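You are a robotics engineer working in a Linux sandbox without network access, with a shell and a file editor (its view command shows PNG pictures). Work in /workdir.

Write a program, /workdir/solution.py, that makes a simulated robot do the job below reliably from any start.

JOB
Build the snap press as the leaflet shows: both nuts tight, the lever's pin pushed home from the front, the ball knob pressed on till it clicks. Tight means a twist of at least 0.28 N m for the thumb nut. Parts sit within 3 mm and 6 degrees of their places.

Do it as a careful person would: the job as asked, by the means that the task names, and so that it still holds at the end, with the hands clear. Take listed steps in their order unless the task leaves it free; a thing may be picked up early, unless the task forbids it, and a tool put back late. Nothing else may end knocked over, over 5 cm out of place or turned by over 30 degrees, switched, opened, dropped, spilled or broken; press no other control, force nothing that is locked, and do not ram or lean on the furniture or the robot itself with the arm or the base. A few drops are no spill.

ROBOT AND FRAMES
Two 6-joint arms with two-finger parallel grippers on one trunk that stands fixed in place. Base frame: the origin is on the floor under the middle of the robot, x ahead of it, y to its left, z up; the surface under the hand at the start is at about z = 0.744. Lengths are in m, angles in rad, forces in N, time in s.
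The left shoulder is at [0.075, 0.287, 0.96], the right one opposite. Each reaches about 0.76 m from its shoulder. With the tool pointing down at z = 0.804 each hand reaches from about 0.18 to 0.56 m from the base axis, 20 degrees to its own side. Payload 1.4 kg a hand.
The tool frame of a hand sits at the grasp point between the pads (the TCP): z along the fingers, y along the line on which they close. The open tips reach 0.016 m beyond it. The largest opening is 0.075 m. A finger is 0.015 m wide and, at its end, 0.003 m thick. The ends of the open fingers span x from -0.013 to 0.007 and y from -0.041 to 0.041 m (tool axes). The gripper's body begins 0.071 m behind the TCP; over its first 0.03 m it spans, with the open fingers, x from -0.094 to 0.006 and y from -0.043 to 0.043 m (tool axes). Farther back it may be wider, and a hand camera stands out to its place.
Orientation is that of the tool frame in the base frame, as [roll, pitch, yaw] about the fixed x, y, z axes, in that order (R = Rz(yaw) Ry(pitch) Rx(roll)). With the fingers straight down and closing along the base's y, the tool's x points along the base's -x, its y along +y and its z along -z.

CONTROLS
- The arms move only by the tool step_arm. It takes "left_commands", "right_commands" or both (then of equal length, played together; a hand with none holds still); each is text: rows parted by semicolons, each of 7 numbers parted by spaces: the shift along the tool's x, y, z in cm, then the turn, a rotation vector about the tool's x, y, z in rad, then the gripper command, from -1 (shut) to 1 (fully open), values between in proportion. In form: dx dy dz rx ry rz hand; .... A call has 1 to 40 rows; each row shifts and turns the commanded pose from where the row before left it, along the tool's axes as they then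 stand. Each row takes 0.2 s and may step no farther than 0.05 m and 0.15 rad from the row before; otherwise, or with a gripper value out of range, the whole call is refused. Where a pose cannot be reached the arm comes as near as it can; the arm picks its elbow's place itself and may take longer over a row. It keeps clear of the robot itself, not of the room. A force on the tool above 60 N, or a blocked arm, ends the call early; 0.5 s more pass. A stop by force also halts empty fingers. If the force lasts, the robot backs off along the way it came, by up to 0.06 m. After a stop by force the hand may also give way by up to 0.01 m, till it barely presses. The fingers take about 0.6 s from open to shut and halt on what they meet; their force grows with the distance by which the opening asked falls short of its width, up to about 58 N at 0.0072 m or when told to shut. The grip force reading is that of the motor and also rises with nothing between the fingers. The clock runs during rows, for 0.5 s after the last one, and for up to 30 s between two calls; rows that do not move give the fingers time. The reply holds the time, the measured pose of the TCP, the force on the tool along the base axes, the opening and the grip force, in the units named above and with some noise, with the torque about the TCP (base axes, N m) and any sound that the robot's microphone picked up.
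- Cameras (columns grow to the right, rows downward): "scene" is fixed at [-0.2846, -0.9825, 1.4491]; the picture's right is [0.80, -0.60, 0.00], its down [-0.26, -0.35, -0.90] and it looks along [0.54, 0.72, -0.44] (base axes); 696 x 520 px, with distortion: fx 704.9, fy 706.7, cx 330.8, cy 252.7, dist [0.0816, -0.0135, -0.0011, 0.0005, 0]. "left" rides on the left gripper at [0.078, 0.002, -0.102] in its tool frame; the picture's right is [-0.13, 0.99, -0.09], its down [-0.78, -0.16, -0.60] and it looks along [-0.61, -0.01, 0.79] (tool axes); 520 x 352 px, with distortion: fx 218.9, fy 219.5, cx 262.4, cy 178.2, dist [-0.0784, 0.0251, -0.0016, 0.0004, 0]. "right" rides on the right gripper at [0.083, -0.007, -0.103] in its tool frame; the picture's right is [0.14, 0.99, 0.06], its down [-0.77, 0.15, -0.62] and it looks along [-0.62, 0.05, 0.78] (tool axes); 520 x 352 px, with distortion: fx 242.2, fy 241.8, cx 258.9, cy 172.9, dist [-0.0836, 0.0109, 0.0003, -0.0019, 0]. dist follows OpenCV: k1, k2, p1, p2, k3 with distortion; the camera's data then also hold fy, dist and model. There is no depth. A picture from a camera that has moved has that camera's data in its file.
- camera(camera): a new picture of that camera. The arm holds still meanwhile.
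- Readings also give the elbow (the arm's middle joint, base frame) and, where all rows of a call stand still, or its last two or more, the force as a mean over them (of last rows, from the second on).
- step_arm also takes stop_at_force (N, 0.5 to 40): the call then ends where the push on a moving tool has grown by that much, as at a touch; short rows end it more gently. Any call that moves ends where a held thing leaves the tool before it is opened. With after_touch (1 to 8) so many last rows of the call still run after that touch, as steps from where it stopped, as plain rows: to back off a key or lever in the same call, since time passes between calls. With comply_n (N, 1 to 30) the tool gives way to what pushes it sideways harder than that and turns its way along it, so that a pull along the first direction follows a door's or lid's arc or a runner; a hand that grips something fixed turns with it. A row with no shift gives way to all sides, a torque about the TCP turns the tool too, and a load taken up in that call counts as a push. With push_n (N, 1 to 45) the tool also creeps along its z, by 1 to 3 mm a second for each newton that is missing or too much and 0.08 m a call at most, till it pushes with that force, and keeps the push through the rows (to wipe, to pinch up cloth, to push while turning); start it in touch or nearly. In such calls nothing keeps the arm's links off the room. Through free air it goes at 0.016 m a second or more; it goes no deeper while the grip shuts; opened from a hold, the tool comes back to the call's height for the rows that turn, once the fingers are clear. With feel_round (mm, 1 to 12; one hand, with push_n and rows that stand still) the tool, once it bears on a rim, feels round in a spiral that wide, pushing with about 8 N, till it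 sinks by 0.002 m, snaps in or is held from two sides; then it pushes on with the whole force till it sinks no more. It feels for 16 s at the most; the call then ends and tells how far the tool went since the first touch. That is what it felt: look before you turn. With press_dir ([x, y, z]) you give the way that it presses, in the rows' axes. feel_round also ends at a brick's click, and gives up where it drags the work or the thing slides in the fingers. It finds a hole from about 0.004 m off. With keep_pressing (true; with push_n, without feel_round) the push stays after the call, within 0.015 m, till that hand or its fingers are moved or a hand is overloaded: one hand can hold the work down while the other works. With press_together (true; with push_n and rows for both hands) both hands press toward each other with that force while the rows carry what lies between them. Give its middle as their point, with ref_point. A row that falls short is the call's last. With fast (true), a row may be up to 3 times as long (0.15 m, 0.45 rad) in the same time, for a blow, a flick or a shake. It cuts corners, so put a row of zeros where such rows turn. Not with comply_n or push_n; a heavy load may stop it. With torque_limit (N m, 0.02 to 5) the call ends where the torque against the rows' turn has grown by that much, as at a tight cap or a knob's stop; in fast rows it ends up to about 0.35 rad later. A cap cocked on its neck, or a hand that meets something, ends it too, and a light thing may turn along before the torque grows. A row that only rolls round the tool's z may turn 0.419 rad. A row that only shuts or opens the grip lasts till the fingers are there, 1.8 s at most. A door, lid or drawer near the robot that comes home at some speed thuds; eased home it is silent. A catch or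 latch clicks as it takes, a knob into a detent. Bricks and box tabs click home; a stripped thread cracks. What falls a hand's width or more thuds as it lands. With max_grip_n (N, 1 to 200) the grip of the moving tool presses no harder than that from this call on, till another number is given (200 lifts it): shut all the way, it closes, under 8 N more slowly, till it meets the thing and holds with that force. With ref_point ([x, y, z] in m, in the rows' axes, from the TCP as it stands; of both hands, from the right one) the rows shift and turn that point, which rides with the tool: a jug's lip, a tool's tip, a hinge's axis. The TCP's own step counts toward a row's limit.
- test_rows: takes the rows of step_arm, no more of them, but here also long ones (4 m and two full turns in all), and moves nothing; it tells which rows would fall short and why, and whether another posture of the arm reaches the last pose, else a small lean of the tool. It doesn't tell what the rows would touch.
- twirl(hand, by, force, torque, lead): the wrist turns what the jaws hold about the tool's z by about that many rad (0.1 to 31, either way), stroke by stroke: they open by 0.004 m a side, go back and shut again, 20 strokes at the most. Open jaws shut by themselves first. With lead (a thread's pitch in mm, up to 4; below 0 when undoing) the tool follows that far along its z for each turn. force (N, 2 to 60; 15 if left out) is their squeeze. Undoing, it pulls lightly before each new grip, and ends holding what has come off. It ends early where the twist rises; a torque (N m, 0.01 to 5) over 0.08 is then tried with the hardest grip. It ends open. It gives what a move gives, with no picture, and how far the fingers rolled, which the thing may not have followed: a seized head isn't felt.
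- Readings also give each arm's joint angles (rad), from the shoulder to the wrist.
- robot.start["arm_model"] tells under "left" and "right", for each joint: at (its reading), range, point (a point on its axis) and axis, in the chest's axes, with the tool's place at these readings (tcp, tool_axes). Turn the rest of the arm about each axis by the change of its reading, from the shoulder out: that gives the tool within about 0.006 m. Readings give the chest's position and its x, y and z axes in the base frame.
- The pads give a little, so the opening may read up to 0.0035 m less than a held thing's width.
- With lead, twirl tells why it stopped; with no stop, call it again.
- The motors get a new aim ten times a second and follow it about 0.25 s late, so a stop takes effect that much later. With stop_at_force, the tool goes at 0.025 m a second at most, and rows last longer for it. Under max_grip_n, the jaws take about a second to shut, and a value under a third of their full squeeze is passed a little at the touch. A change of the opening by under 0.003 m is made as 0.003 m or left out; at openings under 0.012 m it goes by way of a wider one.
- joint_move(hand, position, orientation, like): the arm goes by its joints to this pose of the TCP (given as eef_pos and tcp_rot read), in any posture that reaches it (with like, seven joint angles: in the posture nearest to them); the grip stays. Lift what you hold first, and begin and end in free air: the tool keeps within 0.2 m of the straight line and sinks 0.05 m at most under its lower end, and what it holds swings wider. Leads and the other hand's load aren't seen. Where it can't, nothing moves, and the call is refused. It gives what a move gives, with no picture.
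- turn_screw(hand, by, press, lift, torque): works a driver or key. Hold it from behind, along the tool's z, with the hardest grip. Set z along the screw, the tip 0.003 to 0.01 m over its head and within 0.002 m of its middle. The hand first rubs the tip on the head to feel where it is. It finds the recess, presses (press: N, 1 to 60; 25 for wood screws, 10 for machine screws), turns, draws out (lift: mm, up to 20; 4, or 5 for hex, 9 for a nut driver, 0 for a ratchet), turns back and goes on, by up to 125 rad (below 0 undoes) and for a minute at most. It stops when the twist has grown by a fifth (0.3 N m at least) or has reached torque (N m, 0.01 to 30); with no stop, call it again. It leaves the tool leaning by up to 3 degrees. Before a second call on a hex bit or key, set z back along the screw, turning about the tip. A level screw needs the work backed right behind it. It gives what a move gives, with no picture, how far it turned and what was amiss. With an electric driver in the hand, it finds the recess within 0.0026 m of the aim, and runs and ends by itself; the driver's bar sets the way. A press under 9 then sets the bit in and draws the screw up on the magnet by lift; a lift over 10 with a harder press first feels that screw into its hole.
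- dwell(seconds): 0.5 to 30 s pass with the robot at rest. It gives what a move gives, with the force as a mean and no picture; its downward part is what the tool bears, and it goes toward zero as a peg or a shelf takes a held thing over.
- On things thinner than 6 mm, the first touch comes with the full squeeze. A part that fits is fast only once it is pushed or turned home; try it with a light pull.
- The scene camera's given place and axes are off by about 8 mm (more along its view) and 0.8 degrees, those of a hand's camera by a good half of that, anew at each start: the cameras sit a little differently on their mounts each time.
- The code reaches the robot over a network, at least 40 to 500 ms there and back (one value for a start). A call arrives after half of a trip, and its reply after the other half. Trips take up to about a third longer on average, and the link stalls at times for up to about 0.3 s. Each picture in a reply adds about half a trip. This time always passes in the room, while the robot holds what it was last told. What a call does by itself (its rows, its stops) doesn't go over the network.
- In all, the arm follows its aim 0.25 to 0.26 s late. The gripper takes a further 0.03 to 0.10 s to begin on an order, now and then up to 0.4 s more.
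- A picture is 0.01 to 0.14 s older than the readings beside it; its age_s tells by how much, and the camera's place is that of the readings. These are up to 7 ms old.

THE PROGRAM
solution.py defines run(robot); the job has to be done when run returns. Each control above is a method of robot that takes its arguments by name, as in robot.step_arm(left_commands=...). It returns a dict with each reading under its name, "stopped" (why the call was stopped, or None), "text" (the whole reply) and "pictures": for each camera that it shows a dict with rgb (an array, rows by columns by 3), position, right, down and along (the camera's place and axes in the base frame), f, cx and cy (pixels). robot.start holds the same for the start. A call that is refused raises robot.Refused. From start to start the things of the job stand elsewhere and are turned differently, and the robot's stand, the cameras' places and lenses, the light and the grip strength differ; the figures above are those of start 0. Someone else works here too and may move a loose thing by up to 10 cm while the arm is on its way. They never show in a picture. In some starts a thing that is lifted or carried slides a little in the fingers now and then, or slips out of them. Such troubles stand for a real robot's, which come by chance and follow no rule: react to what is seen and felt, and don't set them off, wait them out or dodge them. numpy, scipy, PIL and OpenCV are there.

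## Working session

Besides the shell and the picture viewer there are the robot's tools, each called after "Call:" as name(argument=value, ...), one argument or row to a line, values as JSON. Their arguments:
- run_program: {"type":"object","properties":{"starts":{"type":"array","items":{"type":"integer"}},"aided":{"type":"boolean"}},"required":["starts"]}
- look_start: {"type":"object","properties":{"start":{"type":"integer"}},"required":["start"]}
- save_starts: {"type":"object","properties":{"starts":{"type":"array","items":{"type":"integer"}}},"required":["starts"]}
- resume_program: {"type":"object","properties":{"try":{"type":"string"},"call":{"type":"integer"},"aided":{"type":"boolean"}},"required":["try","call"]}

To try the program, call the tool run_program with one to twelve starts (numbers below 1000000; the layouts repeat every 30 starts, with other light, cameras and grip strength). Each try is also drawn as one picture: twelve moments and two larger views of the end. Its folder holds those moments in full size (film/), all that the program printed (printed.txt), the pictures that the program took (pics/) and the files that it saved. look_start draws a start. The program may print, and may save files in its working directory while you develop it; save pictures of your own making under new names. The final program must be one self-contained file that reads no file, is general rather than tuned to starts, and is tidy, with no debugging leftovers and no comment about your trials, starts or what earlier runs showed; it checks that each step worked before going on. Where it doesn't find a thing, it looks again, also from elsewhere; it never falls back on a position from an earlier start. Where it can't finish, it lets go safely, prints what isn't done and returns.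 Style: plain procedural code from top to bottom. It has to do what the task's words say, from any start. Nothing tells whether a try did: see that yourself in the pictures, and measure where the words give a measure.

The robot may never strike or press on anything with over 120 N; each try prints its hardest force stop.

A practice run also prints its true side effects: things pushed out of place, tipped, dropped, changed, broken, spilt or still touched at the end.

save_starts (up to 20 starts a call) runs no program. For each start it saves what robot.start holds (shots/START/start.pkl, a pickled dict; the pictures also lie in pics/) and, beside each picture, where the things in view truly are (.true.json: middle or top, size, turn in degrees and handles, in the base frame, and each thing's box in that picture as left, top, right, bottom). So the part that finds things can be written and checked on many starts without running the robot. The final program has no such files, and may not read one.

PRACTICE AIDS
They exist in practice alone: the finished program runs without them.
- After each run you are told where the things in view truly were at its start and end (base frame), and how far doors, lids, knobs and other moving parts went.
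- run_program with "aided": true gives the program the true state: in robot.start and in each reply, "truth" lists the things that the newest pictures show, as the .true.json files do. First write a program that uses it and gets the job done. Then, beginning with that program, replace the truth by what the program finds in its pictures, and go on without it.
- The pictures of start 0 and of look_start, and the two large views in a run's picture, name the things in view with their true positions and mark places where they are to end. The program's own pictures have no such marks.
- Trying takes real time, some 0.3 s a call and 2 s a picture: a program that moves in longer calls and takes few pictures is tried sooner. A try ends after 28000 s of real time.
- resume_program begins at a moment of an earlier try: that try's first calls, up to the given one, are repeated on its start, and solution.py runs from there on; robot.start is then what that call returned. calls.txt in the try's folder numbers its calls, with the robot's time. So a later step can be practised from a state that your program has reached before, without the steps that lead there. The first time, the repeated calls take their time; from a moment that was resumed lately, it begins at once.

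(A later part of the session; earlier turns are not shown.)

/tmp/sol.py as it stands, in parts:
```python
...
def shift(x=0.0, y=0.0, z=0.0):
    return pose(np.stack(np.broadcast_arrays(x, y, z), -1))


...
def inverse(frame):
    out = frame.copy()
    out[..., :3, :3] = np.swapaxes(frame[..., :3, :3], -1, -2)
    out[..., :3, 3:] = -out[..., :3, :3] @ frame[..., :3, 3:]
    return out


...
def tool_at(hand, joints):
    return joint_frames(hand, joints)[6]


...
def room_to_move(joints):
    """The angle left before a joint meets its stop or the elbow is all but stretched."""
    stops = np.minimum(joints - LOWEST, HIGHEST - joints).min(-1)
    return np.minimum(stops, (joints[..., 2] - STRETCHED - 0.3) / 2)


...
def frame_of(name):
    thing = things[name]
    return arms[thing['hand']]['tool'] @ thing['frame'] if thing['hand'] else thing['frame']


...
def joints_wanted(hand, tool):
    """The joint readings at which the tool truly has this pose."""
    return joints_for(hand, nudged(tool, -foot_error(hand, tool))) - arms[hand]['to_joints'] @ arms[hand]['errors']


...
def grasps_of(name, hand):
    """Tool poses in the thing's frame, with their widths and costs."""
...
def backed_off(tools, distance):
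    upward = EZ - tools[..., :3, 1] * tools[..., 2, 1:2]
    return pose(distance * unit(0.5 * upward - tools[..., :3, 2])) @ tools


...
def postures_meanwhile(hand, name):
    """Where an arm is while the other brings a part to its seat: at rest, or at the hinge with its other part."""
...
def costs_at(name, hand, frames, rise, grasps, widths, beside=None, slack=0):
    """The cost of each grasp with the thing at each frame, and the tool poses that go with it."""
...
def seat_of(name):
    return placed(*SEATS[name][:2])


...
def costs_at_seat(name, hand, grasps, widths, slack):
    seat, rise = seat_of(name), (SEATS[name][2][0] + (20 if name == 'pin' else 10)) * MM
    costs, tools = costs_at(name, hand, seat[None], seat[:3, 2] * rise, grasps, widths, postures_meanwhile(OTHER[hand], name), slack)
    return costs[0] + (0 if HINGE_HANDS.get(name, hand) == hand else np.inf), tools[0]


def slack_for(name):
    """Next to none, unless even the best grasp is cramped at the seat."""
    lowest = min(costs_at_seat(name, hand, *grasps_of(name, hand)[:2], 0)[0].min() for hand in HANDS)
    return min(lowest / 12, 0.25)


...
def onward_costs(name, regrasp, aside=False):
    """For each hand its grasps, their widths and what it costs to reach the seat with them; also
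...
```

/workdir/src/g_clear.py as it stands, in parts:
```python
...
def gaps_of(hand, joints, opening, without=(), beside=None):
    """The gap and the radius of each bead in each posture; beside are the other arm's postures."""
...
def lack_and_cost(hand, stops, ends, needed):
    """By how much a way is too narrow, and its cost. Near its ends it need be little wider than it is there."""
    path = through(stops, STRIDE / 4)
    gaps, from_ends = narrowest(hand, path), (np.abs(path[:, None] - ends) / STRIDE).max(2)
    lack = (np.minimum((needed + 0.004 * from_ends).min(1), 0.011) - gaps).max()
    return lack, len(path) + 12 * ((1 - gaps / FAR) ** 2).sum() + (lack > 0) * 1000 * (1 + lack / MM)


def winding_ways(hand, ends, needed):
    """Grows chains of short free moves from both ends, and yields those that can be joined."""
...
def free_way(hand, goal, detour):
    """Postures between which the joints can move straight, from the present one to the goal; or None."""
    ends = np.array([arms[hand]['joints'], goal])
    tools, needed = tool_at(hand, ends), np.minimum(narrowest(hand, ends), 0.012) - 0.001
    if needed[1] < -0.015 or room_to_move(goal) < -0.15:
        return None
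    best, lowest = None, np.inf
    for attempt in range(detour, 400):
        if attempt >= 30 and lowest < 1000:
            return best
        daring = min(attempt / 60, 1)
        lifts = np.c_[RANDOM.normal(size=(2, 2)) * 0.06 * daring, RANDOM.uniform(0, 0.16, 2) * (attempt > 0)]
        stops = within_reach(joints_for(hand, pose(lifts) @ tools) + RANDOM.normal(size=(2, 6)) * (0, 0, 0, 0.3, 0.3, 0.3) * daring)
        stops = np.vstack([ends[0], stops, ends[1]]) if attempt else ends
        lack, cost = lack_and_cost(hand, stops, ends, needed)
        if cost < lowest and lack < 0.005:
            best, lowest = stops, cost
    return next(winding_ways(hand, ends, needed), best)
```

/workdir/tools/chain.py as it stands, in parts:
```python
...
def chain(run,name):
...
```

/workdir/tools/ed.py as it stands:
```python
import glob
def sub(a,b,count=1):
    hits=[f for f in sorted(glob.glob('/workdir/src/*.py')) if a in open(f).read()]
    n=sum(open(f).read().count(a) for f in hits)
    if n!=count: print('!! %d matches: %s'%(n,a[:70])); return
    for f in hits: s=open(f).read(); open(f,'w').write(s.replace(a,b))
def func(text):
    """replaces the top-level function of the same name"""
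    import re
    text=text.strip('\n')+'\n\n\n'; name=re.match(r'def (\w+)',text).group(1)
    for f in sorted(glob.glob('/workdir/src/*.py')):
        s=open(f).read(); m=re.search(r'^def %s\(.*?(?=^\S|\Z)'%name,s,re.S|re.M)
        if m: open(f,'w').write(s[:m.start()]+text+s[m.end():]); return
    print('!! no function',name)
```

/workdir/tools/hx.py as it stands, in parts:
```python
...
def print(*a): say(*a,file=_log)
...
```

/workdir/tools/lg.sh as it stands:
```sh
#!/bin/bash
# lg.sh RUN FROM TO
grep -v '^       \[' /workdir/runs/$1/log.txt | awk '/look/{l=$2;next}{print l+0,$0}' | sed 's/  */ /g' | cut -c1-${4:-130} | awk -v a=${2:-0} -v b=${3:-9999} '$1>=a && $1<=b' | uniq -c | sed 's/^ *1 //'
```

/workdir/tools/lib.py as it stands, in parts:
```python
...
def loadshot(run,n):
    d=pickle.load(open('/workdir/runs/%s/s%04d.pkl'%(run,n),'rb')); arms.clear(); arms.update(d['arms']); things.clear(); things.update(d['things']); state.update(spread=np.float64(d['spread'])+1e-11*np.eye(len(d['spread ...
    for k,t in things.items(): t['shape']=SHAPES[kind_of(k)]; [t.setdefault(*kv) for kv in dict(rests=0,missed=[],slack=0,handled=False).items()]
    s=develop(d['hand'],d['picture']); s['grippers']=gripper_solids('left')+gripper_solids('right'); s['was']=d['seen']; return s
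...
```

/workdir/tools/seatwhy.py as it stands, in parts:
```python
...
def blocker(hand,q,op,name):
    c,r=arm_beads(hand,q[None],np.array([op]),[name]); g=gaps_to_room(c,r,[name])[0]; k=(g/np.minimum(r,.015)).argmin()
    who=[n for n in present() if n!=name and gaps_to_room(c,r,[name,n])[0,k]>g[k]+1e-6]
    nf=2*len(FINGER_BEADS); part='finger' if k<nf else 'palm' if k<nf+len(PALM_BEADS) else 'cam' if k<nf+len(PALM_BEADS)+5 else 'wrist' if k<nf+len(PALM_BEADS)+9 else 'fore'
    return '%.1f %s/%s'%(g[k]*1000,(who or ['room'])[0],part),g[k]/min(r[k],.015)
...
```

```bash
cd /workdir/tools; python - <<E
from ed import *
sub("    return next(winding_ways(hand, ends, needed), best)","    return min(itertools.islice(winding_ways(hand, ends, needed), 20), key=lambda stops: lack_and_cost(hand, stops, ends, needed)[1], default=best)")
E
cat ../src/h_grasps.py; cat seatwhy.py; cat chain.py
```

```text
# ---------------------------------------------------------------- grasps

PAD = 0.01
ROUND = turn(EZ, np.arange(0, 360, 15))
TWO_WAYS = turn(EZ, [0, 180])
# For each kind: the turns that leave it as it is, and its pinches as (point in mm, closing axis, width, cost).
PINCHES = {
    'die table': (TWO_WAYS, [((0, y, 10), EX, 52, abs(y) / 60) for y in (0, 14, -14, 28, -28)]
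                  + [((x, 28.2, z), EY, 27.5, z / 16) for x, z in ((0, 10.5), (3.5, 12), (-3.5, 12))]),
    'lower die': (ROUND, [((0, 0, 9.5), EX, 22, 0), ((0, 0, 5), EX, 22, 0.5), ((0, 0, 12), EX, 22, 0.5), ((0, 0, -9), EX, 11.5, 1),
                          ((0, 0, -1), EZ, 24, 3)]),
    'fence': (TWO_WAYS, [((0, y, 23), EX, 16, abs(y) / 60) for y in (0, 16, -16, 32, -32)]
              + [((0, y, 13.5), EZ, 27, 0.5) for y in (0, 25)]),
    'spring': (ROUND, [((0, 0, 36), EX, 20.4, 0), ((0, 0, 43), EX, 20.4, 0.3), ((0, 0, 12), EX, 20.4, 3), ((0, 0, 25), EZ, 50, 5)]),
    'guide bar': (TWO_WAYS, [((0, y, z), EX, 30, abs(y) / 60 + z / 30) for y in (0, 20, -20, 40, -40) for z in (4, 10)]
                  + [((0, y, 6), EZ, 12, 1) for y in (18, -18)]),
    'ram': (ROUND, [((0, 0, 42), EX, 12, 0), ((0, 0, 54), EX, 12, 0.3), ((0, 3, 36), EX, 12, 0.6), ((0, 0, 4), EX, 20, 3)]),
    'head': (pose()[None], [((0, y, z), EX, 30, abs(y + 5) / 60 + z / 60) for y in (-45, -25, -5, 15, 35) for z in (4, 10)]
             + [((0, -25, 46), EX, 24, 0.2)] + [((x, -25, 51), EY, 24, 0.2 + abs(x) / 20) for x in (0, 6, -6)]
             + [((0, y, 7), EZ, 14, 0.6) for y in (10, 30)]),
    'nut': (ROUND, [((0, 0, 10), EX, 28, 0), ((5, 0, 6.5), EZ, 13, 4)]),
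    'lever': (turn(EY, [0, 180]), [((0, y, z), axis, width, abs(y - 62) / 80 + z / 10)
                                   for y in (45, 62, 80, 98) for z, axis, width in ((0, EX, 10), (5, EX, 10), (0, EZ, 18))]),
    'pin': (ROUND, [((0, 0, 9.5), EX, 17.5, 0), ((0, 0, 12.5), EX, 17.5, 0.5), ((0, 0, -17), EX, 7.6, 2)]),
    'knob': (ROUND, [((0, 0, 11.5), EX, 33.2, 0), ((0, 0, 14), EX, 33.2, 0.4)]),
}
# For each part, in the leaflet's order: what it sits on, its place there, and the heights over
# that place (mm) at which it has to find an opening on its way down.
SEATS = {
    'die table': ('base', shift(z=17), (14,)),
    'lower die': ('base', shift(z=31), (13,)),
    'fence': ('base', shift(39, 0, 17), (18,)),
    'spring 1': ('base', shift(0, 70, 17), (110, 85)),
    'spring 2': ('base', shift(0, -70, 17), (110, 85)),
    'guide bar': ('base', shift(z=67), (60, 35)),
    'ram': ('guide bar', shift(z=12), (26,)),
    'head': ('base', shift(z=103.7), (37.3, 23.3)),
    'nut 1': ('base', shift(0, 70, 117.7), (10.3,)),
    'nut 2': ('base', shift(0, -70, 117.7), (10.3,)),
    'lever': ('head', pose(PIVOT), (20,)),
    'pin': ('head', pose(PIVOT) @ shift(x=-12) @ turn(EY, -90), (27,)),
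    'knob': ('lever', shift(y=138) @ turn(EX, -90), (20,)),
}
ON_PEGS = {'lower die': 13, 'ram': 26, 'pin': 27, 'spring': 6, 'nut': 6}
NEVER_STAND = {'lower die': 68, 'ram': 94, 'pin': 90}
HINGE_HANDS = {'lever': 'left', 'pin': 'right'}
COLLAR = np.array([0, 135.5, 0])
JAW_PLAY = 0.005
PASSING, DARING = 12, 7
SWIVELS = (0, 10, -10, 20, -20, 30, -30, 45, -45, 55, -55)
SKEWS = {'die table': (SWIVELS, (0,)), 'fence': (SWIVELS, (0, 14, -14, 26, -26))}


def fingers_clear(name, hand, tools, openings):
    """How far the open gripper keeps from a thing at these poses in its frame."""
    size = things[name]['size'] * MM
    centres, radii = gripper_beads(hand, openings)
    return (distance_to(things[name]['shape']['solids'], apply(tools, centres) / size) * size - radii).min(1)


def grasps_of(name, hand):
    """Tool poses in the thing's frame, with their widths and costs."""
    size = things[name]['size'] * MM
    symmetries, pinches = PINCHES[kind_of(name)]
    which, flip, tilt = grid(range(len(pinches)), (0,) if symmetries is ROUND else (0, 180), np.arange(0, 360, 7.5))
    points, axes, widths, costs = [np.array(column, float)[which] for column in zip(*pinches)]
    tools = pose(points * size, np.cross(EY, axes) * np.pi / 2) @ turn(EZ, flip) @ turn(EY, tilt) @ shift(z=-PAD)
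    free = fingers_clear(name, hand, tools, widths * size + 2 * JAW_PLAY) > 0.001
    if name == 'lever':
        # The fingers must not shut on the collar, which is wider than the bar.
        centres, radii = gripper_beads(hand, widths * size)
        free &= (widths > 16) | ((length(apply(tools, centres) - COLLAR * size) - radii).min(1) > 0.0125)
    return tools[free], widths[free] * size, costs[free]


def backed_off(tools, distance):
    upward = EZ - tools[..., :3, 1] * tools[..., 2, 1:2]
    return pose(distance * unit(0.5 * upward - tools[..., :3, 2])) @ tools


def rest_posture(hand, rid_of=None):
    """An arm that holds a part waits low over the middle of the table, or stays if the part is in its seat."""
    held = set(held_by(hand)) - {rid_of}
    if any(map(is_engaged, held)):
        return arms[hand]['joints']
    if held:
        return within_reach(joints_for(hand, frame_of('base') @ shift(-0.02, 0.25 * np.sign(FOOT[hand][1]), 0.15) @ pointing(0, 18)))
    return PARKED[hand]


def postures_meanwhile(hand, name):
    """Where an arm is while the other brings a part to its seat: at rest, or at the hinge with its other part."""
    for held in set(held_by(hand)) - {name}:
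        return joints_wanted(hand, over_seat(held, np.outer((0, 0.03), EZ)))
    if name == 'lever' and hand == HINGE_HANDS['pin']:
        (costs,), (tools,) = costs_at('pin', hand, seat_of('pin')[None], np.zeros(3), *grasps_of('pin', hand)[:2])
        return joints_wanted(hand, tools[[costs.argmin()]])
    return PARKED[hand][None]


def cost_of(name, hand, tools, openings, lifts, beside=None, slack=0):
    """How hard it is to reach tool poses with open fingers, and to raise the thing by lifts from there.
    The beads are larger than the arm; slack gives up some of that margin."""
    ease = np.minimum((0.3 - tools[:, 2, 2]) * 5, 1)
    beside = rest_posture(OTHER[hand], name)[None] if beside is None else beside
    stages = [tools, backed_off(tools, 0.035), pose(lifts) @ tools]
    possible = np.flatnonzero(ease > 0)
    for stage in stages:
        ease[possible] = np.minimum(ease[possible], room_to_move(joints_wanted(hand, stage[possible])) / 0.2 + slack / 2)
        possible = np.flatnonzero(ease > 0)
    for stage in stages:
        for part in np.array_split(possible, len(possible) // 1500 + 1) if len(possible) else ():
            gaps, radii = gaps_of(hand, joints_wanted(hand, stage[part]), openings[part], [name] + held_by(hand), beside)
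            ease[part] = np.minimum(ease[part], (gaps / np.minimum(radii, 0.015)).min(1) + slack)
        possible = np.flatnonzero(ease > 0)
    facing = (tools[:, :2, 0] * unit(tools[:, :2, 3] - FOOT[hand][:2])).sum(1)
    return np.where(ease > 0, 0.5 / np.maximum(ease, 0.01) - 0.5 + 0.6 * (1 + tools[:, 2, 2]) + 0.1 * (1 + facing), np.inf)


def repeat_costs(tools, failed):
    return sum(1.5 * ((np.abs(tools - tool) * (1, 1, 1, 10)).max((-2, -1)) < 0.3) for tool in failed)


def costs_at(name, hand, frames, rise, grasps, widths, beside=None, slack=0):
    """The cost of each grasp with the thing at each frame, and the tool poses that go with it."""
    tools = (frames[:, None] @ PINCHES[kind_of(name)][0])[:, None] @ grasps[:, None]
    openings = np.broadcast_to(widths[:, None] + 2 * JAW_PLAY, tools.shape[:3])
    costs = cost_of(name, hand, tools.reshape(-1, 4, 4), openings.ravel(), rise, beside, slack).reshape(tools.shape[:3])
    costs += repeat_costs(tools, things[name]['tried'])
    return costs.min(2), np.take_along_axis(tools, costs.argmin(2)[..., None, None, None], 2)[:, :, 0]


def seat_of(name):
    return placed(*SEATS[name][:2])


def leading_end(name):
    return scaled(shift(z=things[name]['shape']['low'][2]), things[name]['size'])


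def offset_of(name):
    """How far the leading end of a part is from its place, in the seat's axes."""
    return (inverse(seat_of(name) @ leading_end(name)) @ frame_of(name) @ leading_end(name))[:3, 3]


def is_engaged(name):
    """Whether a part has entered the opening that leads to its seat."""
    offset = offset_of(name)
    return length(offset[:2]) < 0.008 and -0.01 < offset[2] < SEATS[name][2][0] * MM and frame_of(name)[:3, 2] @ seat_of(name)[:3, 2] > 0.95


def costs_at_seat(name, hand, grasps, widths, slack):
    seat, rise = seat_of(name), (SEATS[name][2][0] + (20 if name == 'pin' else 10)) * MM
    costs, tools = costs_at(name, hand, seat[None], seat[:3, 2] * rise, grasps, widths, postures_meanwhile(OTHER[hand], name), slack)
    return costs[0] + (0 if HINGE_HANDS.get(name, hand) == hand else np.inf), tools[0]


def slack_for(name):
    """Next to none, unless even the best grasp is cramped at the seat."""
    lowest = min(costs_at_seat(name, hand, *grasps_of(name, hand)[:2], 0)[0].min() for hand in HANDS)
    return min(lowest / 12, 0.25)


def lift_for(name):
    return EZ * (ON_PEGS.get(kind_of(name), 0) + 15) * MM * (not is_engaged(name))


def resting_places(name):
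    """Frames in which the thing could be set down on a free part of the table."""
    kind, thing = kind_of(name), things[name]
    count = len(PINCHES[kind][0])
    x, y = grid(np.arange(-0.14, 0.15, 0.02), np.arange(-0.46, 0.45, 0.02))
    x, y = x + RANDOM.uniform(-0.01, 0.01, len(x)), y + RANDOM.uniform(-0.01, 0.01, len(x))
    up, yaws = frame_of(name)[2, :3], turn(EZ, np.arange(0, 360, 30))
    if kind in NEVER_STAND:
        stances = list(yaws @ turn(EX, NEVER_STAND[kind]))
    else:
        stances = list(yaws[:12 if kind == 'lever' else -(-12 // count)])
        stances += list(yaws @ turn(EY, -90 * np.sign(up[0]))) * bool(abs(up[0]) > 0.8 and count < 3)
    places = []
    for rest in np.array(stances) @ pose(-thing['shape']['middle'] * MM):
        frames = frame_of('base') @ shift(x, y, -thing_beads(name, rest)[0][:, 2].min()) @ rest
        centres, radii = thing_beads(name, frames)
        room = np.minimum(gaps_to_room(centres, radii, [name], floor=False), apply(inverse(frame_of('base')), centres)[..., 0] - TABLE_FRONT).min(1)
        reach = np.sort([length(frames[:, :2, 3] - at[:2]) for at in FOOT.values()], 0)
        merit = np.where(room > 0.012, 8 * room - np.abs(reach[0] - 0.38) - 0.5 * np.abs(reach[1] - 0.38), -1)
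        places += list(frames[best_apart(merit, np.c_[x, y] / 0.06, 8 if len(stances) == 1 else 3)])
    return np.array(places).reshape(-1, 4, 4)


def onward_costs(name, regrasp, aside=False):
    """For each hand its grasps, their widths and what it costs to reach the seat with them; also
    resting places and what it costs to reach the seat from these."""
    options, places = {}, resting_places(name) if regrasp else np.zeros((0, 4, 4))
    for hand in HANDS:
        grasps, widths, costs = grasps_of(name, hand)
        if set(held_by(hand)) <= {name}:
            at_seat = costs_at_seat(name, hand, grasps, widths, things[name]['slack'])[0]
            options[hand] = dict(grasps=grasps, widths=widths, own=costs, onward=2 * (costs + at_seat))
    from_place = np.full(len(places), np.inf)
    if len(places):
        sunk = shift(z=-0.0025 * (name == 'lever')) @ places
        at_place = {hand: costs_at(name, hand, sunk, 0.02 * EZ, option['grasps'], option['widths'])[0] for hand, option in options.items()}
        for toll in (0, 0, np.inf if aside else 0):
            from_place = np.min([(at_place[hand] + option['onward']).min(1) for hand, option in options.items()], 0)
            from_place += np.clip(things[name]['rests'] + 1, 2, 8)
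            for hand, option in options.items():
                option['onward'] = np.minimum(option['onward'] + toll, option['own'] + (at_place[hand] + from_place[:, None]).min(0))
    return options, places, from_place


def first_hold(name, hand, option, darings=(0,), swivels=(0,), leans=(0,)):
    """A hand's best hold on a thing where it lies. Fingers that come askew turn the thing into line as they shut;
    daring ones open less and reach less deep."""
    frame, symmetries = frame_of(name), PINCHES[kind_of(name)][0]
    which, turned, daring, swivel, lean = grid(range(len(option['grasps'])), range(len(symmetries)), darings, swivels, leans)
    grasps, widths, skew = symmetries[turned] @ option['grasps'][which], option['widths'][which], np.hypot(swivel, lean) * DEG
    tools = frame @ grasps @ shift(z=PAD)
    turns = (np.outer(swivel, EZ) + lean[:, None] * np.cross(tools[:, :3, 1], EZ)) * DEG
    tools = nudged(tools, np.c_[0 * turns, turns]) @ shift(z=-PAD)
    openings = np.minimum((widths + 2 * JAW_PLAY - 0.006 * daring + 0.02 * np.sin(skew)) / np.cos(skew), OPEN)
    deeper = shift(z=widths / 2 * np.tan(np.abs(lean) * DEG) - 0.0035 * daring)
    tools, grasps = tools @ deeper, grasps @ deeper
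    costs = cost_of(name, hand, tools, openings, lift_for(name)) + option['onward'][which] + 6 * skew + DARING * daring
    costs += repeat_costs(tools, things[name]['missed'])
    for best in np.argsort(costs):
        entry = inverse(frame) @ tools[best]
        swung = gaps_to_room(*thing_beads(name, np.array([frame, tools[best] @ inverse(grasps[best])])), [name], floor=False).min(1)
        if not skew[best] or np.isinf(costs[best]) or fingers_clear(name, hand, entry, openings[best]) > 0.0015 and swung[1] > min(swung[0], 0.002):
            return dict(cost=costs[best], hand=hand, grasp=grasps[best], width=widths[best], entry=entry, opening=openings[best])


def choose_grasp(name, aside=False):
    """The hold that best begins a thing's way to its seat; aside, that way leads by a resting place."""
    for regrasp in (aside, True):
        options = onward_costs(name, regrasp, aside)[0]
        options, variants = (with_passing(name, options), [(0, 1), *SKEWS.get(name, ())]) if regrasp else (options, ())
        hold = min((first_hold(name, hand, option, *variants) for hand, option in options.items()), key=lambda hold: hold['cost'])
        if hold['cost'] < 3 or regrasp:
            return hold


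def fingers_apart(hand, grasps, openings, other_grasp, other_opening):
    """How far a gripper keeps, in each of these grasps, from the other gripper on the same thing."""
    (centres, radii), ((others,), _) = gripper_beads(hand, openings), gripper_beads(OTHER[hand], other_opening)
    gaps = (cdist(apply(grasps, centres).reshape(-1, 3), apply(other_grasp, others)) - radii).min(1)
    return (gaps.reshape(len(grasps), -1) - radii).min(1)


def with_passing(name, options):
    """The options if the part may also be passed to the other hand in the air, which needs room for a good grasp."""
    passed = {}
    for hand, option in options.items():
        taker = options.get(OTHER[hand])
        rest, good = np.full(len(option['own']), 14 if taker else 6), np.flatnonzero(taker['onward'] < 14) if taker else []
        for k in RANDOM.choice(good, 50) if len(good) else ():
            grasp = RANDOM.choice(PINCHES[kind_of(name)][0]) @ taker['grasps'][k]
            apart = fingers_apart(hand, option['grasps'], option['widths'] + JAW_PLAY, grasp, taker['widths'][k] + 3 * JAW_PLAY)
            rest = np.minimum(rest, taker['onward'][k] + 0.03 / np.clip(apart, 0.001, 0.015) - 2)
        passed[hand] = dict(option, onward=np.minimum(option['onward'], PASSING + option['own'] + rest))
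    return passed


def meeting(name, limit):
    """The posture in which a held part is best offered to the other hand, and that hand's hold on it."""
    giver, held, count = things[name]['hand'], things[name]['frame'], 40000
    taker, symmetries = OTHER[giver], PINCHES[kind_of(name)][0]
    option = with_passing(name, onward_costs(name, True)[0])[taker]
    which, turned = grid(range(len(option['grasps'])), range(len(symmetries)))
    grasps, widths = symmetries[turned] @ option['grasps'][which], option['widths'][which]
    apart = fingers_apart(taker, grasps, widths + 3 * JAW_PLAY, inverse(held), arms[giver]['width'] + JAW_PLAY)
    costs = np.where(apart > 0.002, option['onward'][which] + 0.02 / np.clip(apart, 0.002, 0.015), 1000)
    picks = RANDOM.choice(np.argsort(costs)[:max((costs < 1000).sum(), 1)], count)
    given = pose(RANDOM.uniform((0.28, -0.1, 0.95), (0.46, 0.1, 1.15), (count, 3)))
    given = given @ pointing(*RANDOM.uniform((-120, 0, -110), (120, 105, 110), (count, 3)).T)
    taken = given @ held @ grasps[picks]
    offers, takes = [joints_wanted(hand, np.stack([tools, backed_off(tools, 0.035)], 1)) for hand, tools in ((giver, given), (taker, taken))]
    room = np.minimum(room_to_move(offers), room_to_move(takes)).min(1)
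    costs = np.where(room > 0.05, costs[picks] + 0.3 / np.clip(room, 0.05, 0.4), 1000)
    for k in np.argsort(costs)[:min((costs < limit).sum(), 400)]:
        hold = dict(hand=taker, grasp=grasps[picks[k]], entry=grasps[picks[k]], width=widths[picks[k]], opening=widths[picks[k]] + 3 * JAW_PLAY)
        gaps, sizes = gaps_of(taker, takes[k], hold['opening'], [name], offers[k])
        if (gaps > 0.5 * sizes - 0.003).all() and gaps_to_room(*arm_beads(giver, offers[k], arms[giver]['width'])).min() > 0.02:
            print('meeting', name, giver, costs[k].round(1), option['onward'][which][picks[k]].round(1), (apart[picks[k]] * 1000).round(1), room[k].round(2))
            return offers[k, 0], hold
    return None, None


from lib import *
def blocker(hand,q,op,name):
    c,r=arm_beads(hand,q[None],np.array([op]),[name]); g=gaps_to_room(c,r,[name])[0]; k=(g/np.minimum(r,.015)).argmin()
    who=[n for n in present() if n!=name and gaps_to_room(c,r,[name,n])[0,k]>g[k]+1e-6]
    nf=2*len(FINGER_BEADS); part='finger' if k<nf else 'palm' if k<nf+len(PALM_BEADS) else 'cam' if k<nf+len(PALM_BEADS)+5 else 'wrist' if k<nf+len(PALM_BEADS)+9 else 'fore'
    return '%.1f %s/%s'%(g[k]*1000,(who or ['room'])[0],part),g[k]/min(r[k],.015)
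def seatwhy(name,hand,n=8,frame=None,lift=None):
    frame=seat_of(name) if frame is None else frame; lift=frame[:3,2]*(SEATS[name][2][0]+10)*MM if lift is None else lift
    G,W,C=grasps_of(name,hand); T=((frame@PINCHES[kind_of(name)][0])[None]@G[:,None]); W=np.broadcast_to(W[:,None],T.shape[:2]).ravel(); T=T.reshape(-1,4,4)
    Q=np.array([joints_wanted(hand,s) for s in (T,backed_off(T,.035),pose(lift)@T)]); room=room_to_move(Q).min(0); room[T[:,2,2]>.3]=-9
    ok=np.flatnonzero(room>-.12); out=[]
    if not len(ok): return
    e=np.array([(lambda g,r:(g/np.minimum(r,.015)).min(1))(gaps_to_room(*arm_beads(hand,q[ok],W[ok]+.01,[name]),[name]),arm_beads(hand,q[:1],W[:1],[name])[1]) for q in Q])
    for k in np.argsort(-np.minimum(e.min(0),room[ok]/.2))[:2*n:2]:
        i=ok[k]; L=inverse(frame)@T[i]@shift(z=PAD)
        print('  ',hand[0],'at',(L[:3,3]*1000).round(),'z',L[:3,2].round(2),'x',L[:3,0].round(1),'room %.2f'%room[i],Q[0,i].round(2),blocker(hand,Q[e[:,k].argmin(),i],W[i]+.01,name)[0])
"""plays take() with ideal moves from a saved state and prints the chain of regrasps"""
import lib,glob,re
from lib import *
def put(h,q): arms[h]['joints']=q; correct(np.zeros(len(state['spread'])))
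out=[]
def hold(name,h):
    e=nudged(pose(),RANDOM.normal(size=6)*(0.001,0,0.001,0,0.02,0))
    things[name].update(hand=h['hand'],frame=e@inverse(h['grasp'])); arms[h['hand']]['width']=h['width']-0.0005
def pick_up(name,h): out.append('pick %s %.1f'%(h['hand'][0],h['cost'])); hold(name,h)
def put_down(name,f): out.append('down'); things[name].update(hand=None,frame=f); things[name]['rests']+=1
def hand_over(name,limit):
    o,h=lib.meeting(name,min(limit,1000))
    if h: out.append('pass'); hold(name,h)
    return bool(h)
lib.pick_up,lib.put_down,lib.hand_over=pick_up,put_down,hand_over
lib.hold_for=lambda name,aside=False: lib.choose_grasp(name)
lib.print=lambda *a: out.append('c%s'%a[2]) if a[0]=='carry' else None
def chain(run,name):
    last=None
    for l in open('/workdir/runs/%s/log.txt'%run):
        if '   look' in l: last=int(l.split()[1])
        if l.startswith('grip '+name) and armed: break
        if l.startswith('CHECKPOINT'): armed=(name if name!='lever' else 'pin') in l
    loadshot(run,last); out.clear(); t=time.time()
    for h in HANDS:
        if not held_by(h): put(h,PARKED[h])
    try: lib.take(name)
    except Trouble as e: out.append(str(e))
    print(run[:3],run[9:],name,' '.join(out),'(%.0fs)'%(time.time()-t),flush=True)
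```

```bash
cd /workdir/tools; python - <<E
from seatwhy import *
import lib
for run,n in (('056_start132',801),):
    loadshot(run,n); name='lever'
    arms['right']['joints']=PARKED['right']
    print('slack',things[name]['slack'],slack_for(name))
    G,W,C=grasps_of(name,'left')
    c,T=costs_at_seat(name,'left',G,W,things[name]['slack'])
    cp,Tp=costs_at(name,'left',frame_of(name)[None],0.015*EZ,G,W)
    for k in np.argsort(c+C)[:200]:
        if np.isfinite(c[k]):
            L=inverse(seat_of(name))@T[k]@shift(z=PAD)
            if k%1==0 and (np.isfinite(cp[0,k]) or c[k]+C[k]<0.9): print('at',(L[:3,3]*1000).round(),'z',L[:3,2].round(2),'x',L[:3,0].round(1),'w',round(W[k]*1000),'seat %.1f own %.1f here %.1f'%(c[k],C[k],cp[0,k]))
    o,places,fp=onward_costs(name,True)
    for k in np.argsort(fp)[:6]:
        L=inverse(frame_of('base'))@places[k]; print((L[:3,3]*1000).round(),L[:3,1].round(2),L[2,:3].round(1),fp[k].round(1))
    print(things[name]['rests'], (inverse(frame_of('base'))@frame_of(name)).round(4))
E
```

```text
slack 0.0129913348439919 0.013006657871971791
at [ 0. 61.  0.] z [ 0.   -0.71 -0.71] x [-0.   0.7 -0.7] w 10 seat 0.3 own 0.0 here 1.0
at [ 0. 61.  0.] z [ 0.   -0.71 -0.71] x [ 0.   0.7 -0.7] w 10 seat 0.3 own 0.0 here 1.0
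at [ 0. 61.  0.] z [ 0.   -0.79 -0.61] x [-0.   0.6 -0.8] w 10 seat 0.3 own 0.0 here inf
at [-0. 61.  0.] z [-0.   -0.79 -0.61] x [ 0.   0.6 -0.8] w 10 seat 0.3 own 0.0 here inf
at [-0. 61.  0.] z [-0.   -0.87 -0.5 ] x [ 0.   0.5 -0.9] w 10 seat 0.4 own 0.0 here inf
at [ 0. 61.  0.] z [ 0.   -0.87 -0.5 ] x [-0.   0.5 -0.9] w 10 seat 0.4 own 0.0 here inf
at [ 0. 79.  0.] z [ 0.   -0.61 -0.79] x [-0.   0.8 -0.6] w 10 seat 0.2 own 0.2 here 0.4
at [ 0. 79.  0.] z [ 0.   -0.61 -0.79] x [ 0.   0.8 -0.6] w 10 seat 0.2 own 0.2 here 0.4
at [-0. 61.  0.] z [-0.   -0.92 -0.38] x [ 0.   0.4 -0.9] w 10 seat 0.5 own 0.0 here inf
at [-0. 61.  0.] z [ 0.   -0.92 -0.38] x [-0.   0.4 -0.9] w 10 seat 0.5 own 0.0 here inf
at [ 0. 79.  0.] z [ 0.   -0.71 -0.71] x [-0.   0.7 -0.7] w 10 seat 0.3 own 0.2 here 1.1
at [ 0. 79.  0.] z [ 0.   -0.71 -0.71] x [ 0.   0.7 -0.7] w 10 seat 0.3 own 0.2 here 1.1
at [ 0. 61.  0.] z [ 0.   -0.97 -0.26] x [-0.   0.3 -1. ] w 10 seat 0.5 own 0.0 here inf
at [-0. 61.  0.] z [-0.   -0.97 -0.26] x [ 0.   0.3 -1. ] w 10 seat 0.5 own 0.0 here inf
at [ 0. 79.  0.] z [ 0.   -0.79 -0.61] x [-0.   0.6 -0.8] w 10 seat 0.3 own 0.2 here inf
at [ 0. 79.  0.] z [-0.   -0.79 -0.61] x [ 0.   0.6 -0.8] w 10 seat 0.3 own 0.2 here inf
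at [ 0. 45. -0.] z [-0.   -0.79 -0.61] x [ 0.   0.6 -0.8] w 10 seat 0.4 own 0.2 here inf
at [ 0. 45. -0.] z [ 0.   -0.79 -0.61] x [-0.   0.6 -0.8] w 10 seat 0.4 own 0.2 here inf
at [-0. 45.  0.] z [-0.   -0.87 -0.5 ] x [ 0.   0.5 -0.9] w 10 seat 0.4 own 0.2 here inf
at [ 0. 45.  0.] z [ 0.   -0.87 -0.5 ] x [-0.   0.5 -0.9] w 10 seat 0.4 own 0.2 here inf
at [ 0. 97.  0.] z [ 0.   -0.5  -0.87] x [-0.   0.9 -0.5] w 10 seat 0.2 own 0.5 here 0.6
at [ 0. 97.  0.] z [ 0.   -0.5  -0.87] x [ 0.   0.9 -0.5] w 10 seat 0.2 own 0.5 here 0.6
at [ 0. 79.  0.] z [-0.   -0.87 -0.5 ] x [ 0.   0.5 -0.9] w 10 seat 0.4 own 0.2 here inf
at [ 0. 79.  0.] z [ 0.   -0.87 -0.5 ] x [-0.   0.5 -0.9] w 10 seat 0.4 own 0.2 here inf
at [-0. 97. -0.] z [ 0.   -0.61 -0.79] x [-0.   0.8 -0.6] w 10 seat 0.2 own 0.5 here 0.8
at [ 0. 97. -0.] z [ 0.   -0.61 -0.79] x [ 0.   0.8 -0.6] w 10 seat 0.2 own 0.5 here 0.8
at [-0. 45.  0.] z [-0.   -0.92 -0.38] x [ 0.   0.4 -0.9] w 10 seat 0.5 own 0.2 here inf
at [ 0. 45.  0.] z [ 0.   -0.92 -0.38] x [-0.   0.4 -0.9] w 10 seat 0.5 own 0.2 here inf
at [-0. 79.  0.] z [-0.   -0.92 -0.38] x [ 0.   0.4 -0.9] w 10 seat 0.5 own 0.2 here inf
at [ 0. 79.  0.] z [ 0.   -0.92 -0.38] x [-0.   0.4 -0.9] w 10 seat 0.5 own 0.2 here inf
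at [ 0. 97.  0.] z [ 0.   -0.71 -0.71] x [-0.   0.7 -0.7] w 10 seat 0.3 own 0.5 here 1.2
at [ 0. 97.  0.] z [ 0.   -0.71 -0.71] x [ 0.   0.7 -0.7] w 10 seat 0.3 own 0.5 here 1.2
at [ 0. 79.  0.] z [-0.   -0.5  -0.87] x [-0.  -0.9  0.5] w 10 seat 0.5 own 0.2 here inf
at [ 0. 79.  0.] z [ 0.   -0.5  -0.87] x [ 0.  -0.9  0.5] w 10 seat 0.5 own 0.2 here inf
at [ 0. 61. -5.] z [ 0.   -0.71 -0.71] x [ 0.   0.7 -0.7] w 10 seat 0.3 own 0.5 here inf
at [-0. 61.  5.] z [ 0.   -0.71 -0.71] x [-0.   0.7 -0.7] w 10 seat 0.3 own 0.5 here 0.4
at [ 0. 97.  0.] z [ 0.   -0.79 -0.61] x [-0.   0.6 -0.8] w 10 seat 0.3 own 0.5 here inf
at [-0. 97.  0.] z [-0.   -0.79 -0.61] x [ 0.   0.6 -0.8] w 10 seat 0.3 own 0.5 here inf
at [-0. 61. -5.] z [-0.   -0.79 -0.61] x [ 0.   0.6 -0.8] w 10 seat 0.3 own 0.5 here inf
at [ 0. 61.  5.] z [ 0.   -0.79 -0.61] x [-0.   0.6 -0.8] w 10 seat 0.3 own 0.5 here inf
at [-0. 97.  0.] z [-0.   -0.87 -0.5 ] x [ 0.   0.5 -0.9] w 10 seat 0.4 own 0.5 here inf
at [ 0. 97.  0.] z [ 0.   -0.87 -0.5 ] x [-0.   0.5 -0.9] w 10 seat 0.4 own 0.5 here inf
at [ 0. 61. -5.] z [-0.   -0.87 -0.5 ] x [ 0.   0.5 -0.9] w 10 seat 0.4 own 0.5 here inf
at [-0. 61.  5.] z [ 0.   -0.87 -0.5 ] x [-0.   0.5 -0.9] w 10 seat 0.4 own 0.5 here inf
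at [ 0. 79.  5.] z [ 0.   -0.61 -0.79] x [-0.   0.8 -0.6] w 10 seat 0.2 own 0.7 here 0.2
at [ 0. 79.  5.] z [ 0.   -0.71 -0.71] x [-0.   0.7 -0.7] w 10 seat 0.3 own 0.7 here 0.4
at [ 0. 97.  5.] z [ 0.   -0.5  -0.87] x [-0.   0.9 -0.5] w 10 seat 0.2 own 0.9 here 0.1
at [ 0. 97.  5.] z [ 0.   -0.61 -0.79] x [-0.   0.8 -0.6] w 10 seat 0.2 own 0.9 here 0.2
at [ 0. 97.  5.] z [ 0.   -0.71 -0.71] x [-0.   0.7 -0.7] w 10 seat 0.3 own 0.9 here 0.5
at [ 0. 97. -0.] z [ 0.   -0.38 -0.92] x [ 0.   0.9 -0.4] w 10 seat 1.2 own 0.5 here 0.4
at [ 0. 97. -0.] z [ 0.   -0.38 -0.92] x [-0.   0.9 -0.4] w 10 seat 1.2 own 0.5 here 0.4
at [ 0. 97.  5.] z [ 0.   -0.38 -0.92] x [-0.   0.9 -0.4] w 10 seat 0.9 own 0.9 here 0.1
at [ 0. 79.  0.] z [ 0.   -0.5  -0.87] x [-0.   0.9 -0.5] w 10 seat 2.1 own 0.2 here 0.3
at [ 0. 79.  0.] z [ 0.   -0.5  -0.87] x [ 0.   0.9 -0.5] w 10 seat 2.1 own 0.2 here 0.3
at [ 0. 79.  5.] z [ 0.   -0.5  -0.87] x [-0.   0.9 -0.5] w 10 seat 1.7 own 0.7 here 0.1
at [ 0. 61.  0.] z [ 0.   -0.61 -0.79] x [-0.   0.8 -0.6] w 10 seat 6.3 own 0.0 here 0.3
at [ 0. 61.  0.] z [ 0.   -0.61 -0.79] x [ 0.   0.8 -0.6] w 10 seat 6.3 own 0.0 here 0.3
[ 26. 158.   9.] [-1.  0. -0.] [ 0. -0.  1.] 4.9
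[ -21. -140.    9.] [-0.87  0.5  -0.  ] [ 0. -0.  1.] 4.9
[ -78. -122.    9.] [-0.5   0.87  0.  ] [0. 0. 1.] 4.9
[-82. -58.   9.] [-0.5   0.87  0.  ] [0. 0. 1.] 4.9
[-12. 157.   9.] [-0.87  0.5  -0.  ] [ 0. -0.  1.] 4.9
[-87.  24.   9.] [-0.5   0.87  0.  ] [0. 0. 1.] 4.9
2 [[-0.002 -1.    -0.022  0.034]
 [ 1.    -0.002 -0.     0.16 ]
 [ 0.    -0.022  1.     0.011]
 [ 0.     0.     0.     1.   ]]
```

```bash
cd /workdir/tools; python - <<E
from seatwhy import *
import lib
for run,n in (('056_start132',813),('056_start132',833),('056_start132',894)):
    loadshot(run,n); name='lever'; hand='left'
    g=inverse(things[name]['frame']); L=g@shift(z=PAD); print('at',(L[:3,3]*1000).round(1),'z',L[:3,2].round(2),'x',L[:3,0].round(2),'y',L[:3,1].round(2))
    beside=postures_meanwhile('right',name); print(beside, arms['right']['width'])
    P=inverse(frame_of('base'))@tool_at('right',beside[0]); print('pin tool z',P[:3,2].round(2),'x',P[:3,0].round(2))
    T=seat_of(name)@g
    for s in (T,backed_off(T,.035),shift(z=.03)@T):
        q=joints_wanted(hand,s); gaps,r=gaps_of(hand,q[None],np.array([.02]),[name],beside); print(room_to_move(q).round(2),blocker(hand,q,.02,name)[0],(gaps.min()*1000).round(1),gaps.argmin())
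E
```

```text
at [-0.  59.8  1.5] z [ 0.   -0.71 -0.7 ] x [-0.    0.7  -0.71] y [ 1.  0. -0.]
[[ 0.948  0.711 -0.355  0.751 -0.496  0.874]] 0.0432
pin tool z [ 0.62  0.04 -0.79] x [-0.79  0.06 -0.61]
0.58 40.0 room/palm -19.1 60
0.53 40.0 room/palm -8.6 64
0.53 40.0 room/palm -18.0 64
at [-0.  60.2  0.8] z [ 0.   -0.71 -0.71] x [-0.    0.71 -0.71] y [1. 0. 0.]
[[ 0.948  0.711 -0.355  0.751 -0.496  0.874]] 0.0432
pin tool z [ 0.62  0.04 -0.79] x [-0.79  0.06 -0.61]
0.58 40.0 room/palm -18.7 60
0.53 40.0 room/palm -8.2 64
0.54 40.0 room/palm -17.4 64
at [ 0.  61.6  1. ] z [ 0.   -0.71 -0.71] x [-0.    0.71 -0.71] y [ 1.  0. -0.]
[[ 0.948  0.71  -0.354  0.75  -0.496  0.874]] 0.0432
pin tool z [ 0.62  0.04 -0.79] x [-0.79  0.06 -0.61]
0.58 40.0 room/palm -17.5 60
0.52 40.0 room/palm -7.5 64
0.53 40.0 room/palm -17.0 64
```

```bash
cd /workdir/tools; python - <<E
from seatwhy import *
import lib
for run,n in (('056_start132',801),('056_start132',813)):
    loadshot(run,n); hand='right'
    G,W,C=grasps_of('pin', hand)
    (costs,), (tools,) = costs_at('pin', hand, seat_of('pin')[None], np.zeros(3), G,W)
    for k in np.argsort(costs)[:7]:
        P=inverse(frame_of('base'))@tools[k]; print(costs[k].round(2),C[k],'z',P[:3,2].round(2),'x',P[:3,0].round(2),joints_wanted(hand,tools[k]).round(2))
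    print()
E
cat ../src/k_fitting.py
```

```text
0.2 0.5 z [ 0.61  0.2  -0.77] x [-0.79  0.16 -0.59] [ 0.89  0.53 -0.01  0.39 -0.33  0.91]
0.21 0.5 z [ 0.5   0.43 -0.75] x [-0.87  0.25 -0.43] [ 0.78  0.46  0.16  0.19 -0.03  0.95]
0.23 0.5 z [ 0.71 -0.   -0.71] x [-0.71 -0.   -0.71] [ 0.99  0.65 -0.19  0.57 -0.61  0.86]
0.29 0.5 z [ 0.79 -0.   -0.61] x [-0.61 -0.   -0.79] [ 1.02  0.6  -0.05  0.38 -0.72  0.83]
0.31 0.5 z [ 0.38  0.46 -0.8 ] x [-0.92  0.19 -0.33] [0.74 0.52 0.03 0.33 0.1  0.92]
0.37 0.5 z [ 0.87  0.   -0.5 ] x [-0.5  -0.   -0.87] [ 1.06  0.57  0.08  0.17 -0.83  0.77]
0.39 0.0 z [ 0.79 -0.   -0.61] x [-0.61 -0.   -0.79] [ 1.02  0.6  -0.06  0.38 -0.72  0.82]

0.17 0.5 z [ 0.61 -0.   -0.79] x [-0.79 -0.   -0.61] [ 0.95  0.71 -0.36  0.75 -0.5   0.87]
0.21 0.5 z [ 0.5   0.43 -0.75] x [-0.87  0.25 -0.43] [ 0.78  0.46  0.16  0.19 -0.03  0.95]
0.23 0.5 z [ 0.71 -0.   -0.71] x [-0.71 -0.   -0.71] [ 0.99  0.64 -0.19  0.57 -0.61  0.86]
0.29 0.5 z [ 0.79 -0.16 -0.59] x [-0.61 -0.21 -0.77] [ 1.06  0.78 -0.36  0.71 -0.86  0.78]
0.31 0.5 z [ 0.38  0.46 -0.8 ] x [-0.92  0.19 -0.33] [0.74 0.52 0.03 0.33 0.1  0.91]
0.36 0.5 z [ 0.87 -0.13 -0.48] x [-0.5  -0.23 -0.84] [ 1.09  0.71 -0.16  0.45 -0.95  0.7 ]
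0.39 0.0 z [ 0.79 -0.16 -0.59] x [-0.61 -0.21 -0.77] [ 1.06  0.78 -0.37  0.71 -0.85  0.78]

# ---------------------------------------------------------------- fitting parts
# The joints stick and slip by more than the parts' clearance. So a part is leaned, set down short of
# its opening and dragged across it: its edge dips in, and the opening guides it.

PEGS = ('lower die', 'ram', 'lever', 'pin')
# These have entered if they go so deep under little more than such a push.
PRESS_FITS = {'pin': (0.005, 13), 'knob': (0.011, 5)}
LEAN = 5 * DEG
# The die table goes corner first, the knob downward: the lever would give way to any other side.
WAYS_ACROSS = {'die table': turn(EZ, (45, 135, 225, 315)), 'knob': turn(EZ, (75, 90, 105))}


def over_seat(name, offset, lean=(0, 0, 0)):
    return tool_for(name, seat_of(name) @ leading_end(name) @ pose(offset, lean) @ inverse(leading_end(name)))


def move_part(name, offset, lean=(0, 0, 0), force=None):
    hand, point = things[name]['hand'], (frame_of(name) @ leading_end(name))[:3, 3]
    glide(hand, over_seat(name, offset, lean), 0.004, None if force is None else torques_for(hand, point, seat_of(name)[:3, :3] @ force))
    print('      ', (np.array(offset) * 1000).round(1), force, (offset_of(name) * 1000).round(1), rel(name)[3:].round(1), arms[hand]['force'])
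    return offset_of(name)


def ways_across(name, mouth):
    """The directions in which a part can be dragged, each with its lean, the best first."""
    hand, kind = things[name]['hand'], kind_of(name)
    ways = WAYS_ACROSS.get(kind, ROUND[::2] if PINCHES[kind][0] is ROUND else TWO_WAYS)[:, :3, 0]
    leans = np.cross(EZ, ways) * (LEAN if kind in PEGS else -LEAN)
    joints = joints_wanted(hand, over_seat(name, mouth * EZ, leans))
    gaps = gaps_of(hand, joints, arms[hand]['width'], [name])[0].min(1)
    in_plane = np.abs(ways @ (inverse(things[name]['frame'])[:3, 1]))
    order = np.argsort(in_plane - 10 * np.minimum(room_to_move(joints), 0.1) - 300 * np.minimum(gaps, 0.003))
    return [(ways[k], leans[k]) for k in order[:4] if k == order[0] or room_to_move(joints[k]) > -0.05]


def drag_in(name, mouth, way, lean, hands):
    side, hover = np.cross(EZ, way), (mouth + 0.004) * EZ - 0.003 * way
    move_part(name, offset_of(name) * (1, 1, 0) + (mouth + 0.008) * EZ, lean, np.zeros(3))
    move_part(name, hover + 0.002 * EZ, lean)
    watch(name, hands)
    for _ in range(6):
        miss = move_part(name, hover, lean) - hover
        if abs(miss @ side) < 0.0006 and length(miss) < 0.002:
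            break
    aside = np.zeros(3)
    for step in range(9):
        offset = move_part(name, (mouth - 0.001) * EZ + (step - 3) * MM * way + aside, lean, 0.45 * step * way - 2.5 * EZ)
        aside -= 0.5 * side * (offset @ side)
        if offset[2] < mouth - 0.004 or offset @ way > (0.006 if name == 'pin' else 0.003):
            break
    if length(offset[:2]) > (0.008 if offset[2] < mouth - 0.004 else 0.006 if name == 'pin' else 0.005):
        return False
    if name == 'pin':
        move_part(name, offset - 0.002 * EZ, lean, 0.2 * step * way - 7 * EZ)
    if name in PRESS_FITS:
        depth, most = PRESS_FITS[name]
        return press_in(name, mouth - depth, most + min(3 * len(things[name]['tried']), 12))
    return start_thread(name, mouth) if kind_of(name) == 'nut' else sink(name, mouth - 0.009, 3)


def sink(name, level, tries):
    """Lowers a part that has found its opening, rocking it and pressing harder where it sticks."""
    offset, stuck = offset_of(name), 0
    centre, lowest = np.clip(offset[:2], -0.001, 0.001), offset[2]
    while offset[2] > level + 0.002 and stuck < tries:
        rock = min(stuck, 3) * np.array([np.cos(2.4 * stuck), np.sin(2.4 * stuck), (-1) ** stuck])
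        offset = move_part(name, (*centre, max(level, offset[2] - 0.015)), rock * DEG, rock * (0.4, 0.4, 0) - 1.5 * stuck * EZ)
        stuck, lowest = (0, offset[2]) if offset[2] < lowest - 0.0015 else (stuck + 1, lowest)
    return stuck < tries


def press_in(name, level, most):
    """Pushes a tight part in as far as a level or a click, rocking it and pushing harder where it sticks."""
    offset = offset_of(name)
    push, centre, astray = (7, offset[:2] / 2, 0.009) if name == 'pin' else (4, np.zeros(2), 0.014)
    for step in range(30):
        if offset[2] < level or push > most or length(offset[:2]) > astray or things[name]['fast']:
            break
        rock = 1.2 * DEG * np.array([np.cos(2.4 * step), np.sin(2.4 * step), (-1) ** step]) * (offset[2] > 0.003)
        before, offset = offset, move_part(name, (*centre, offset[2] - 0.002), rock, -push * np.r_[(offset[:2] - centre) / 0.1, 1])
        push += most if state['readings']['stopped'] else 3 * (offset[2] > before[2] - 0.001)
    return offset[2] < level and length(offset[:2]) < astray or things[name]['fast']


def call_other_eye(name, mouths):
    """Brings the other hand's camera to where the part goes in; gives the hands that see it."""
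    hand, form = things[name]['hand'], things[name]['shape']
    other = OTHER[hand]
    points = apply(seat_of(name) @ shift(z=mouths[-1] + 0.008), form['rim'][form['rim'][:, 2] < form['low'][2] + 20, :3] * MM)
    tools = over_seat(name, np.outer(np.linspace(0, mouths[0] + 0.02, 4), EZ))
    beside = joints_wanted(hand, np.array([*tools, backed_off(tools[0], 0.035)]))
    return [hand] + [other] * face(other, points, 0.12 + form['high'][1] * 0.5 * MM, [camera_frame(hand)], [name], beside)


def insert(name):
    """Brings a held part over its seat and into each opening on its way; gives the hands that see it."""
    hand, mouths, outside = things[name]['hand'], np.array(SEATS[name][2]) * things[name]['size'] * MM, not is_engaged(name)
    things[name]['tried'].append(over_seat(name, np.zeros(3)))
    park(OTHER[hand])
    if outside:
        go(hand, joints_wanted(hand, over_seat(name, (mouths[0] + 0.018) * EZ)))
    hands = [hand, OTHER[hand]] if name == 'pin' else call_other_eye(name, mouths)
    watch(name, hands)
    if outside and name == 'pin' and has_turned(name):
        set_aside(name)
        raise Trouble('the pin has turned in the fingers')
    for _ in range(8 * outside):
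        if length(move_part(name, (mouths[0] + 0.008) * EZ)[:2]) < 0.002:
            break
    for mouth in mouths[kind_of(name) in ('spring', 'guide bar'):]:
        ways = ways_across(name, mouth)
        for attempt in range(7):
            if attempt == 6 or not sink(name, mouth + 0.008, 6) or mouth < mouths[0] and length(offset_of(name)[:2]) > 0.013:
                draw_back(name)
                raise Trouble('the %s does not go in' % name)
            if not attempt and offset_of(name)[2] < mouth - 0.006 or drag_in(name, mouth, *ways[attempt % len(ways)], hands):
                break
        print('entered', name, attempt + 1)
    return hands


def draw_back(name):
    """Draws a part out of its seat, pulling harder while it sticks."""
    level = (SEATS[name][2][0] + 20) * MM
    for pull in range(1, 20, 3):
        if move_part(name, offset_of(name) * (1, 1, 0) + level * EZ, force=pull * EZ)[2] > level - 0.014:
            break
```

```bash
cd /workdir/tools; python - <<E
from ed import *
sub("seat_of('pin')[None], np.zeros(3), *grasps_of('pin', hand)[:2])","seat_of('pin')[None], np.zeros(3), *grasps_of('pin', hand)[:2], PARKED[OTHER[hand]][None])")
sub("""    for best in np.argsort(costs):
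        entry""","""    # The more often a thing had to be set down again, the more the choice is left to chance.
    for best in np.argsort(costs - np.clip(0.3 * (things[name]['rests'] - 2), 0, 1) * RANDOM.gumbel(size=len(costs))):
        entry""")
E
python - <<E
from chain import *
chain('056_start132','lever'); chain('055_start140','lever')
E
cd ..; grep CHECKPOINT runs/056_start141/log.txt | tail -4;  bash tools/lg.sh 056_start141 900 1200 120 | awk '/CHECKPOINT.*knob/{f=1} f' | head -60
```

```text
056 132 lever pick l 0.7 c0.3 (1s)
055 140 lever pick l 4.6 cinf down pick l 1.4 c0.3 (7s)
CHECKPOINT 708 10 pin t=1530
CHECKPOINT 816 11 knob t=1714
CHECKPOINT 1645 stop t=4348
CHECKPOINT 1646 end t=4353
```

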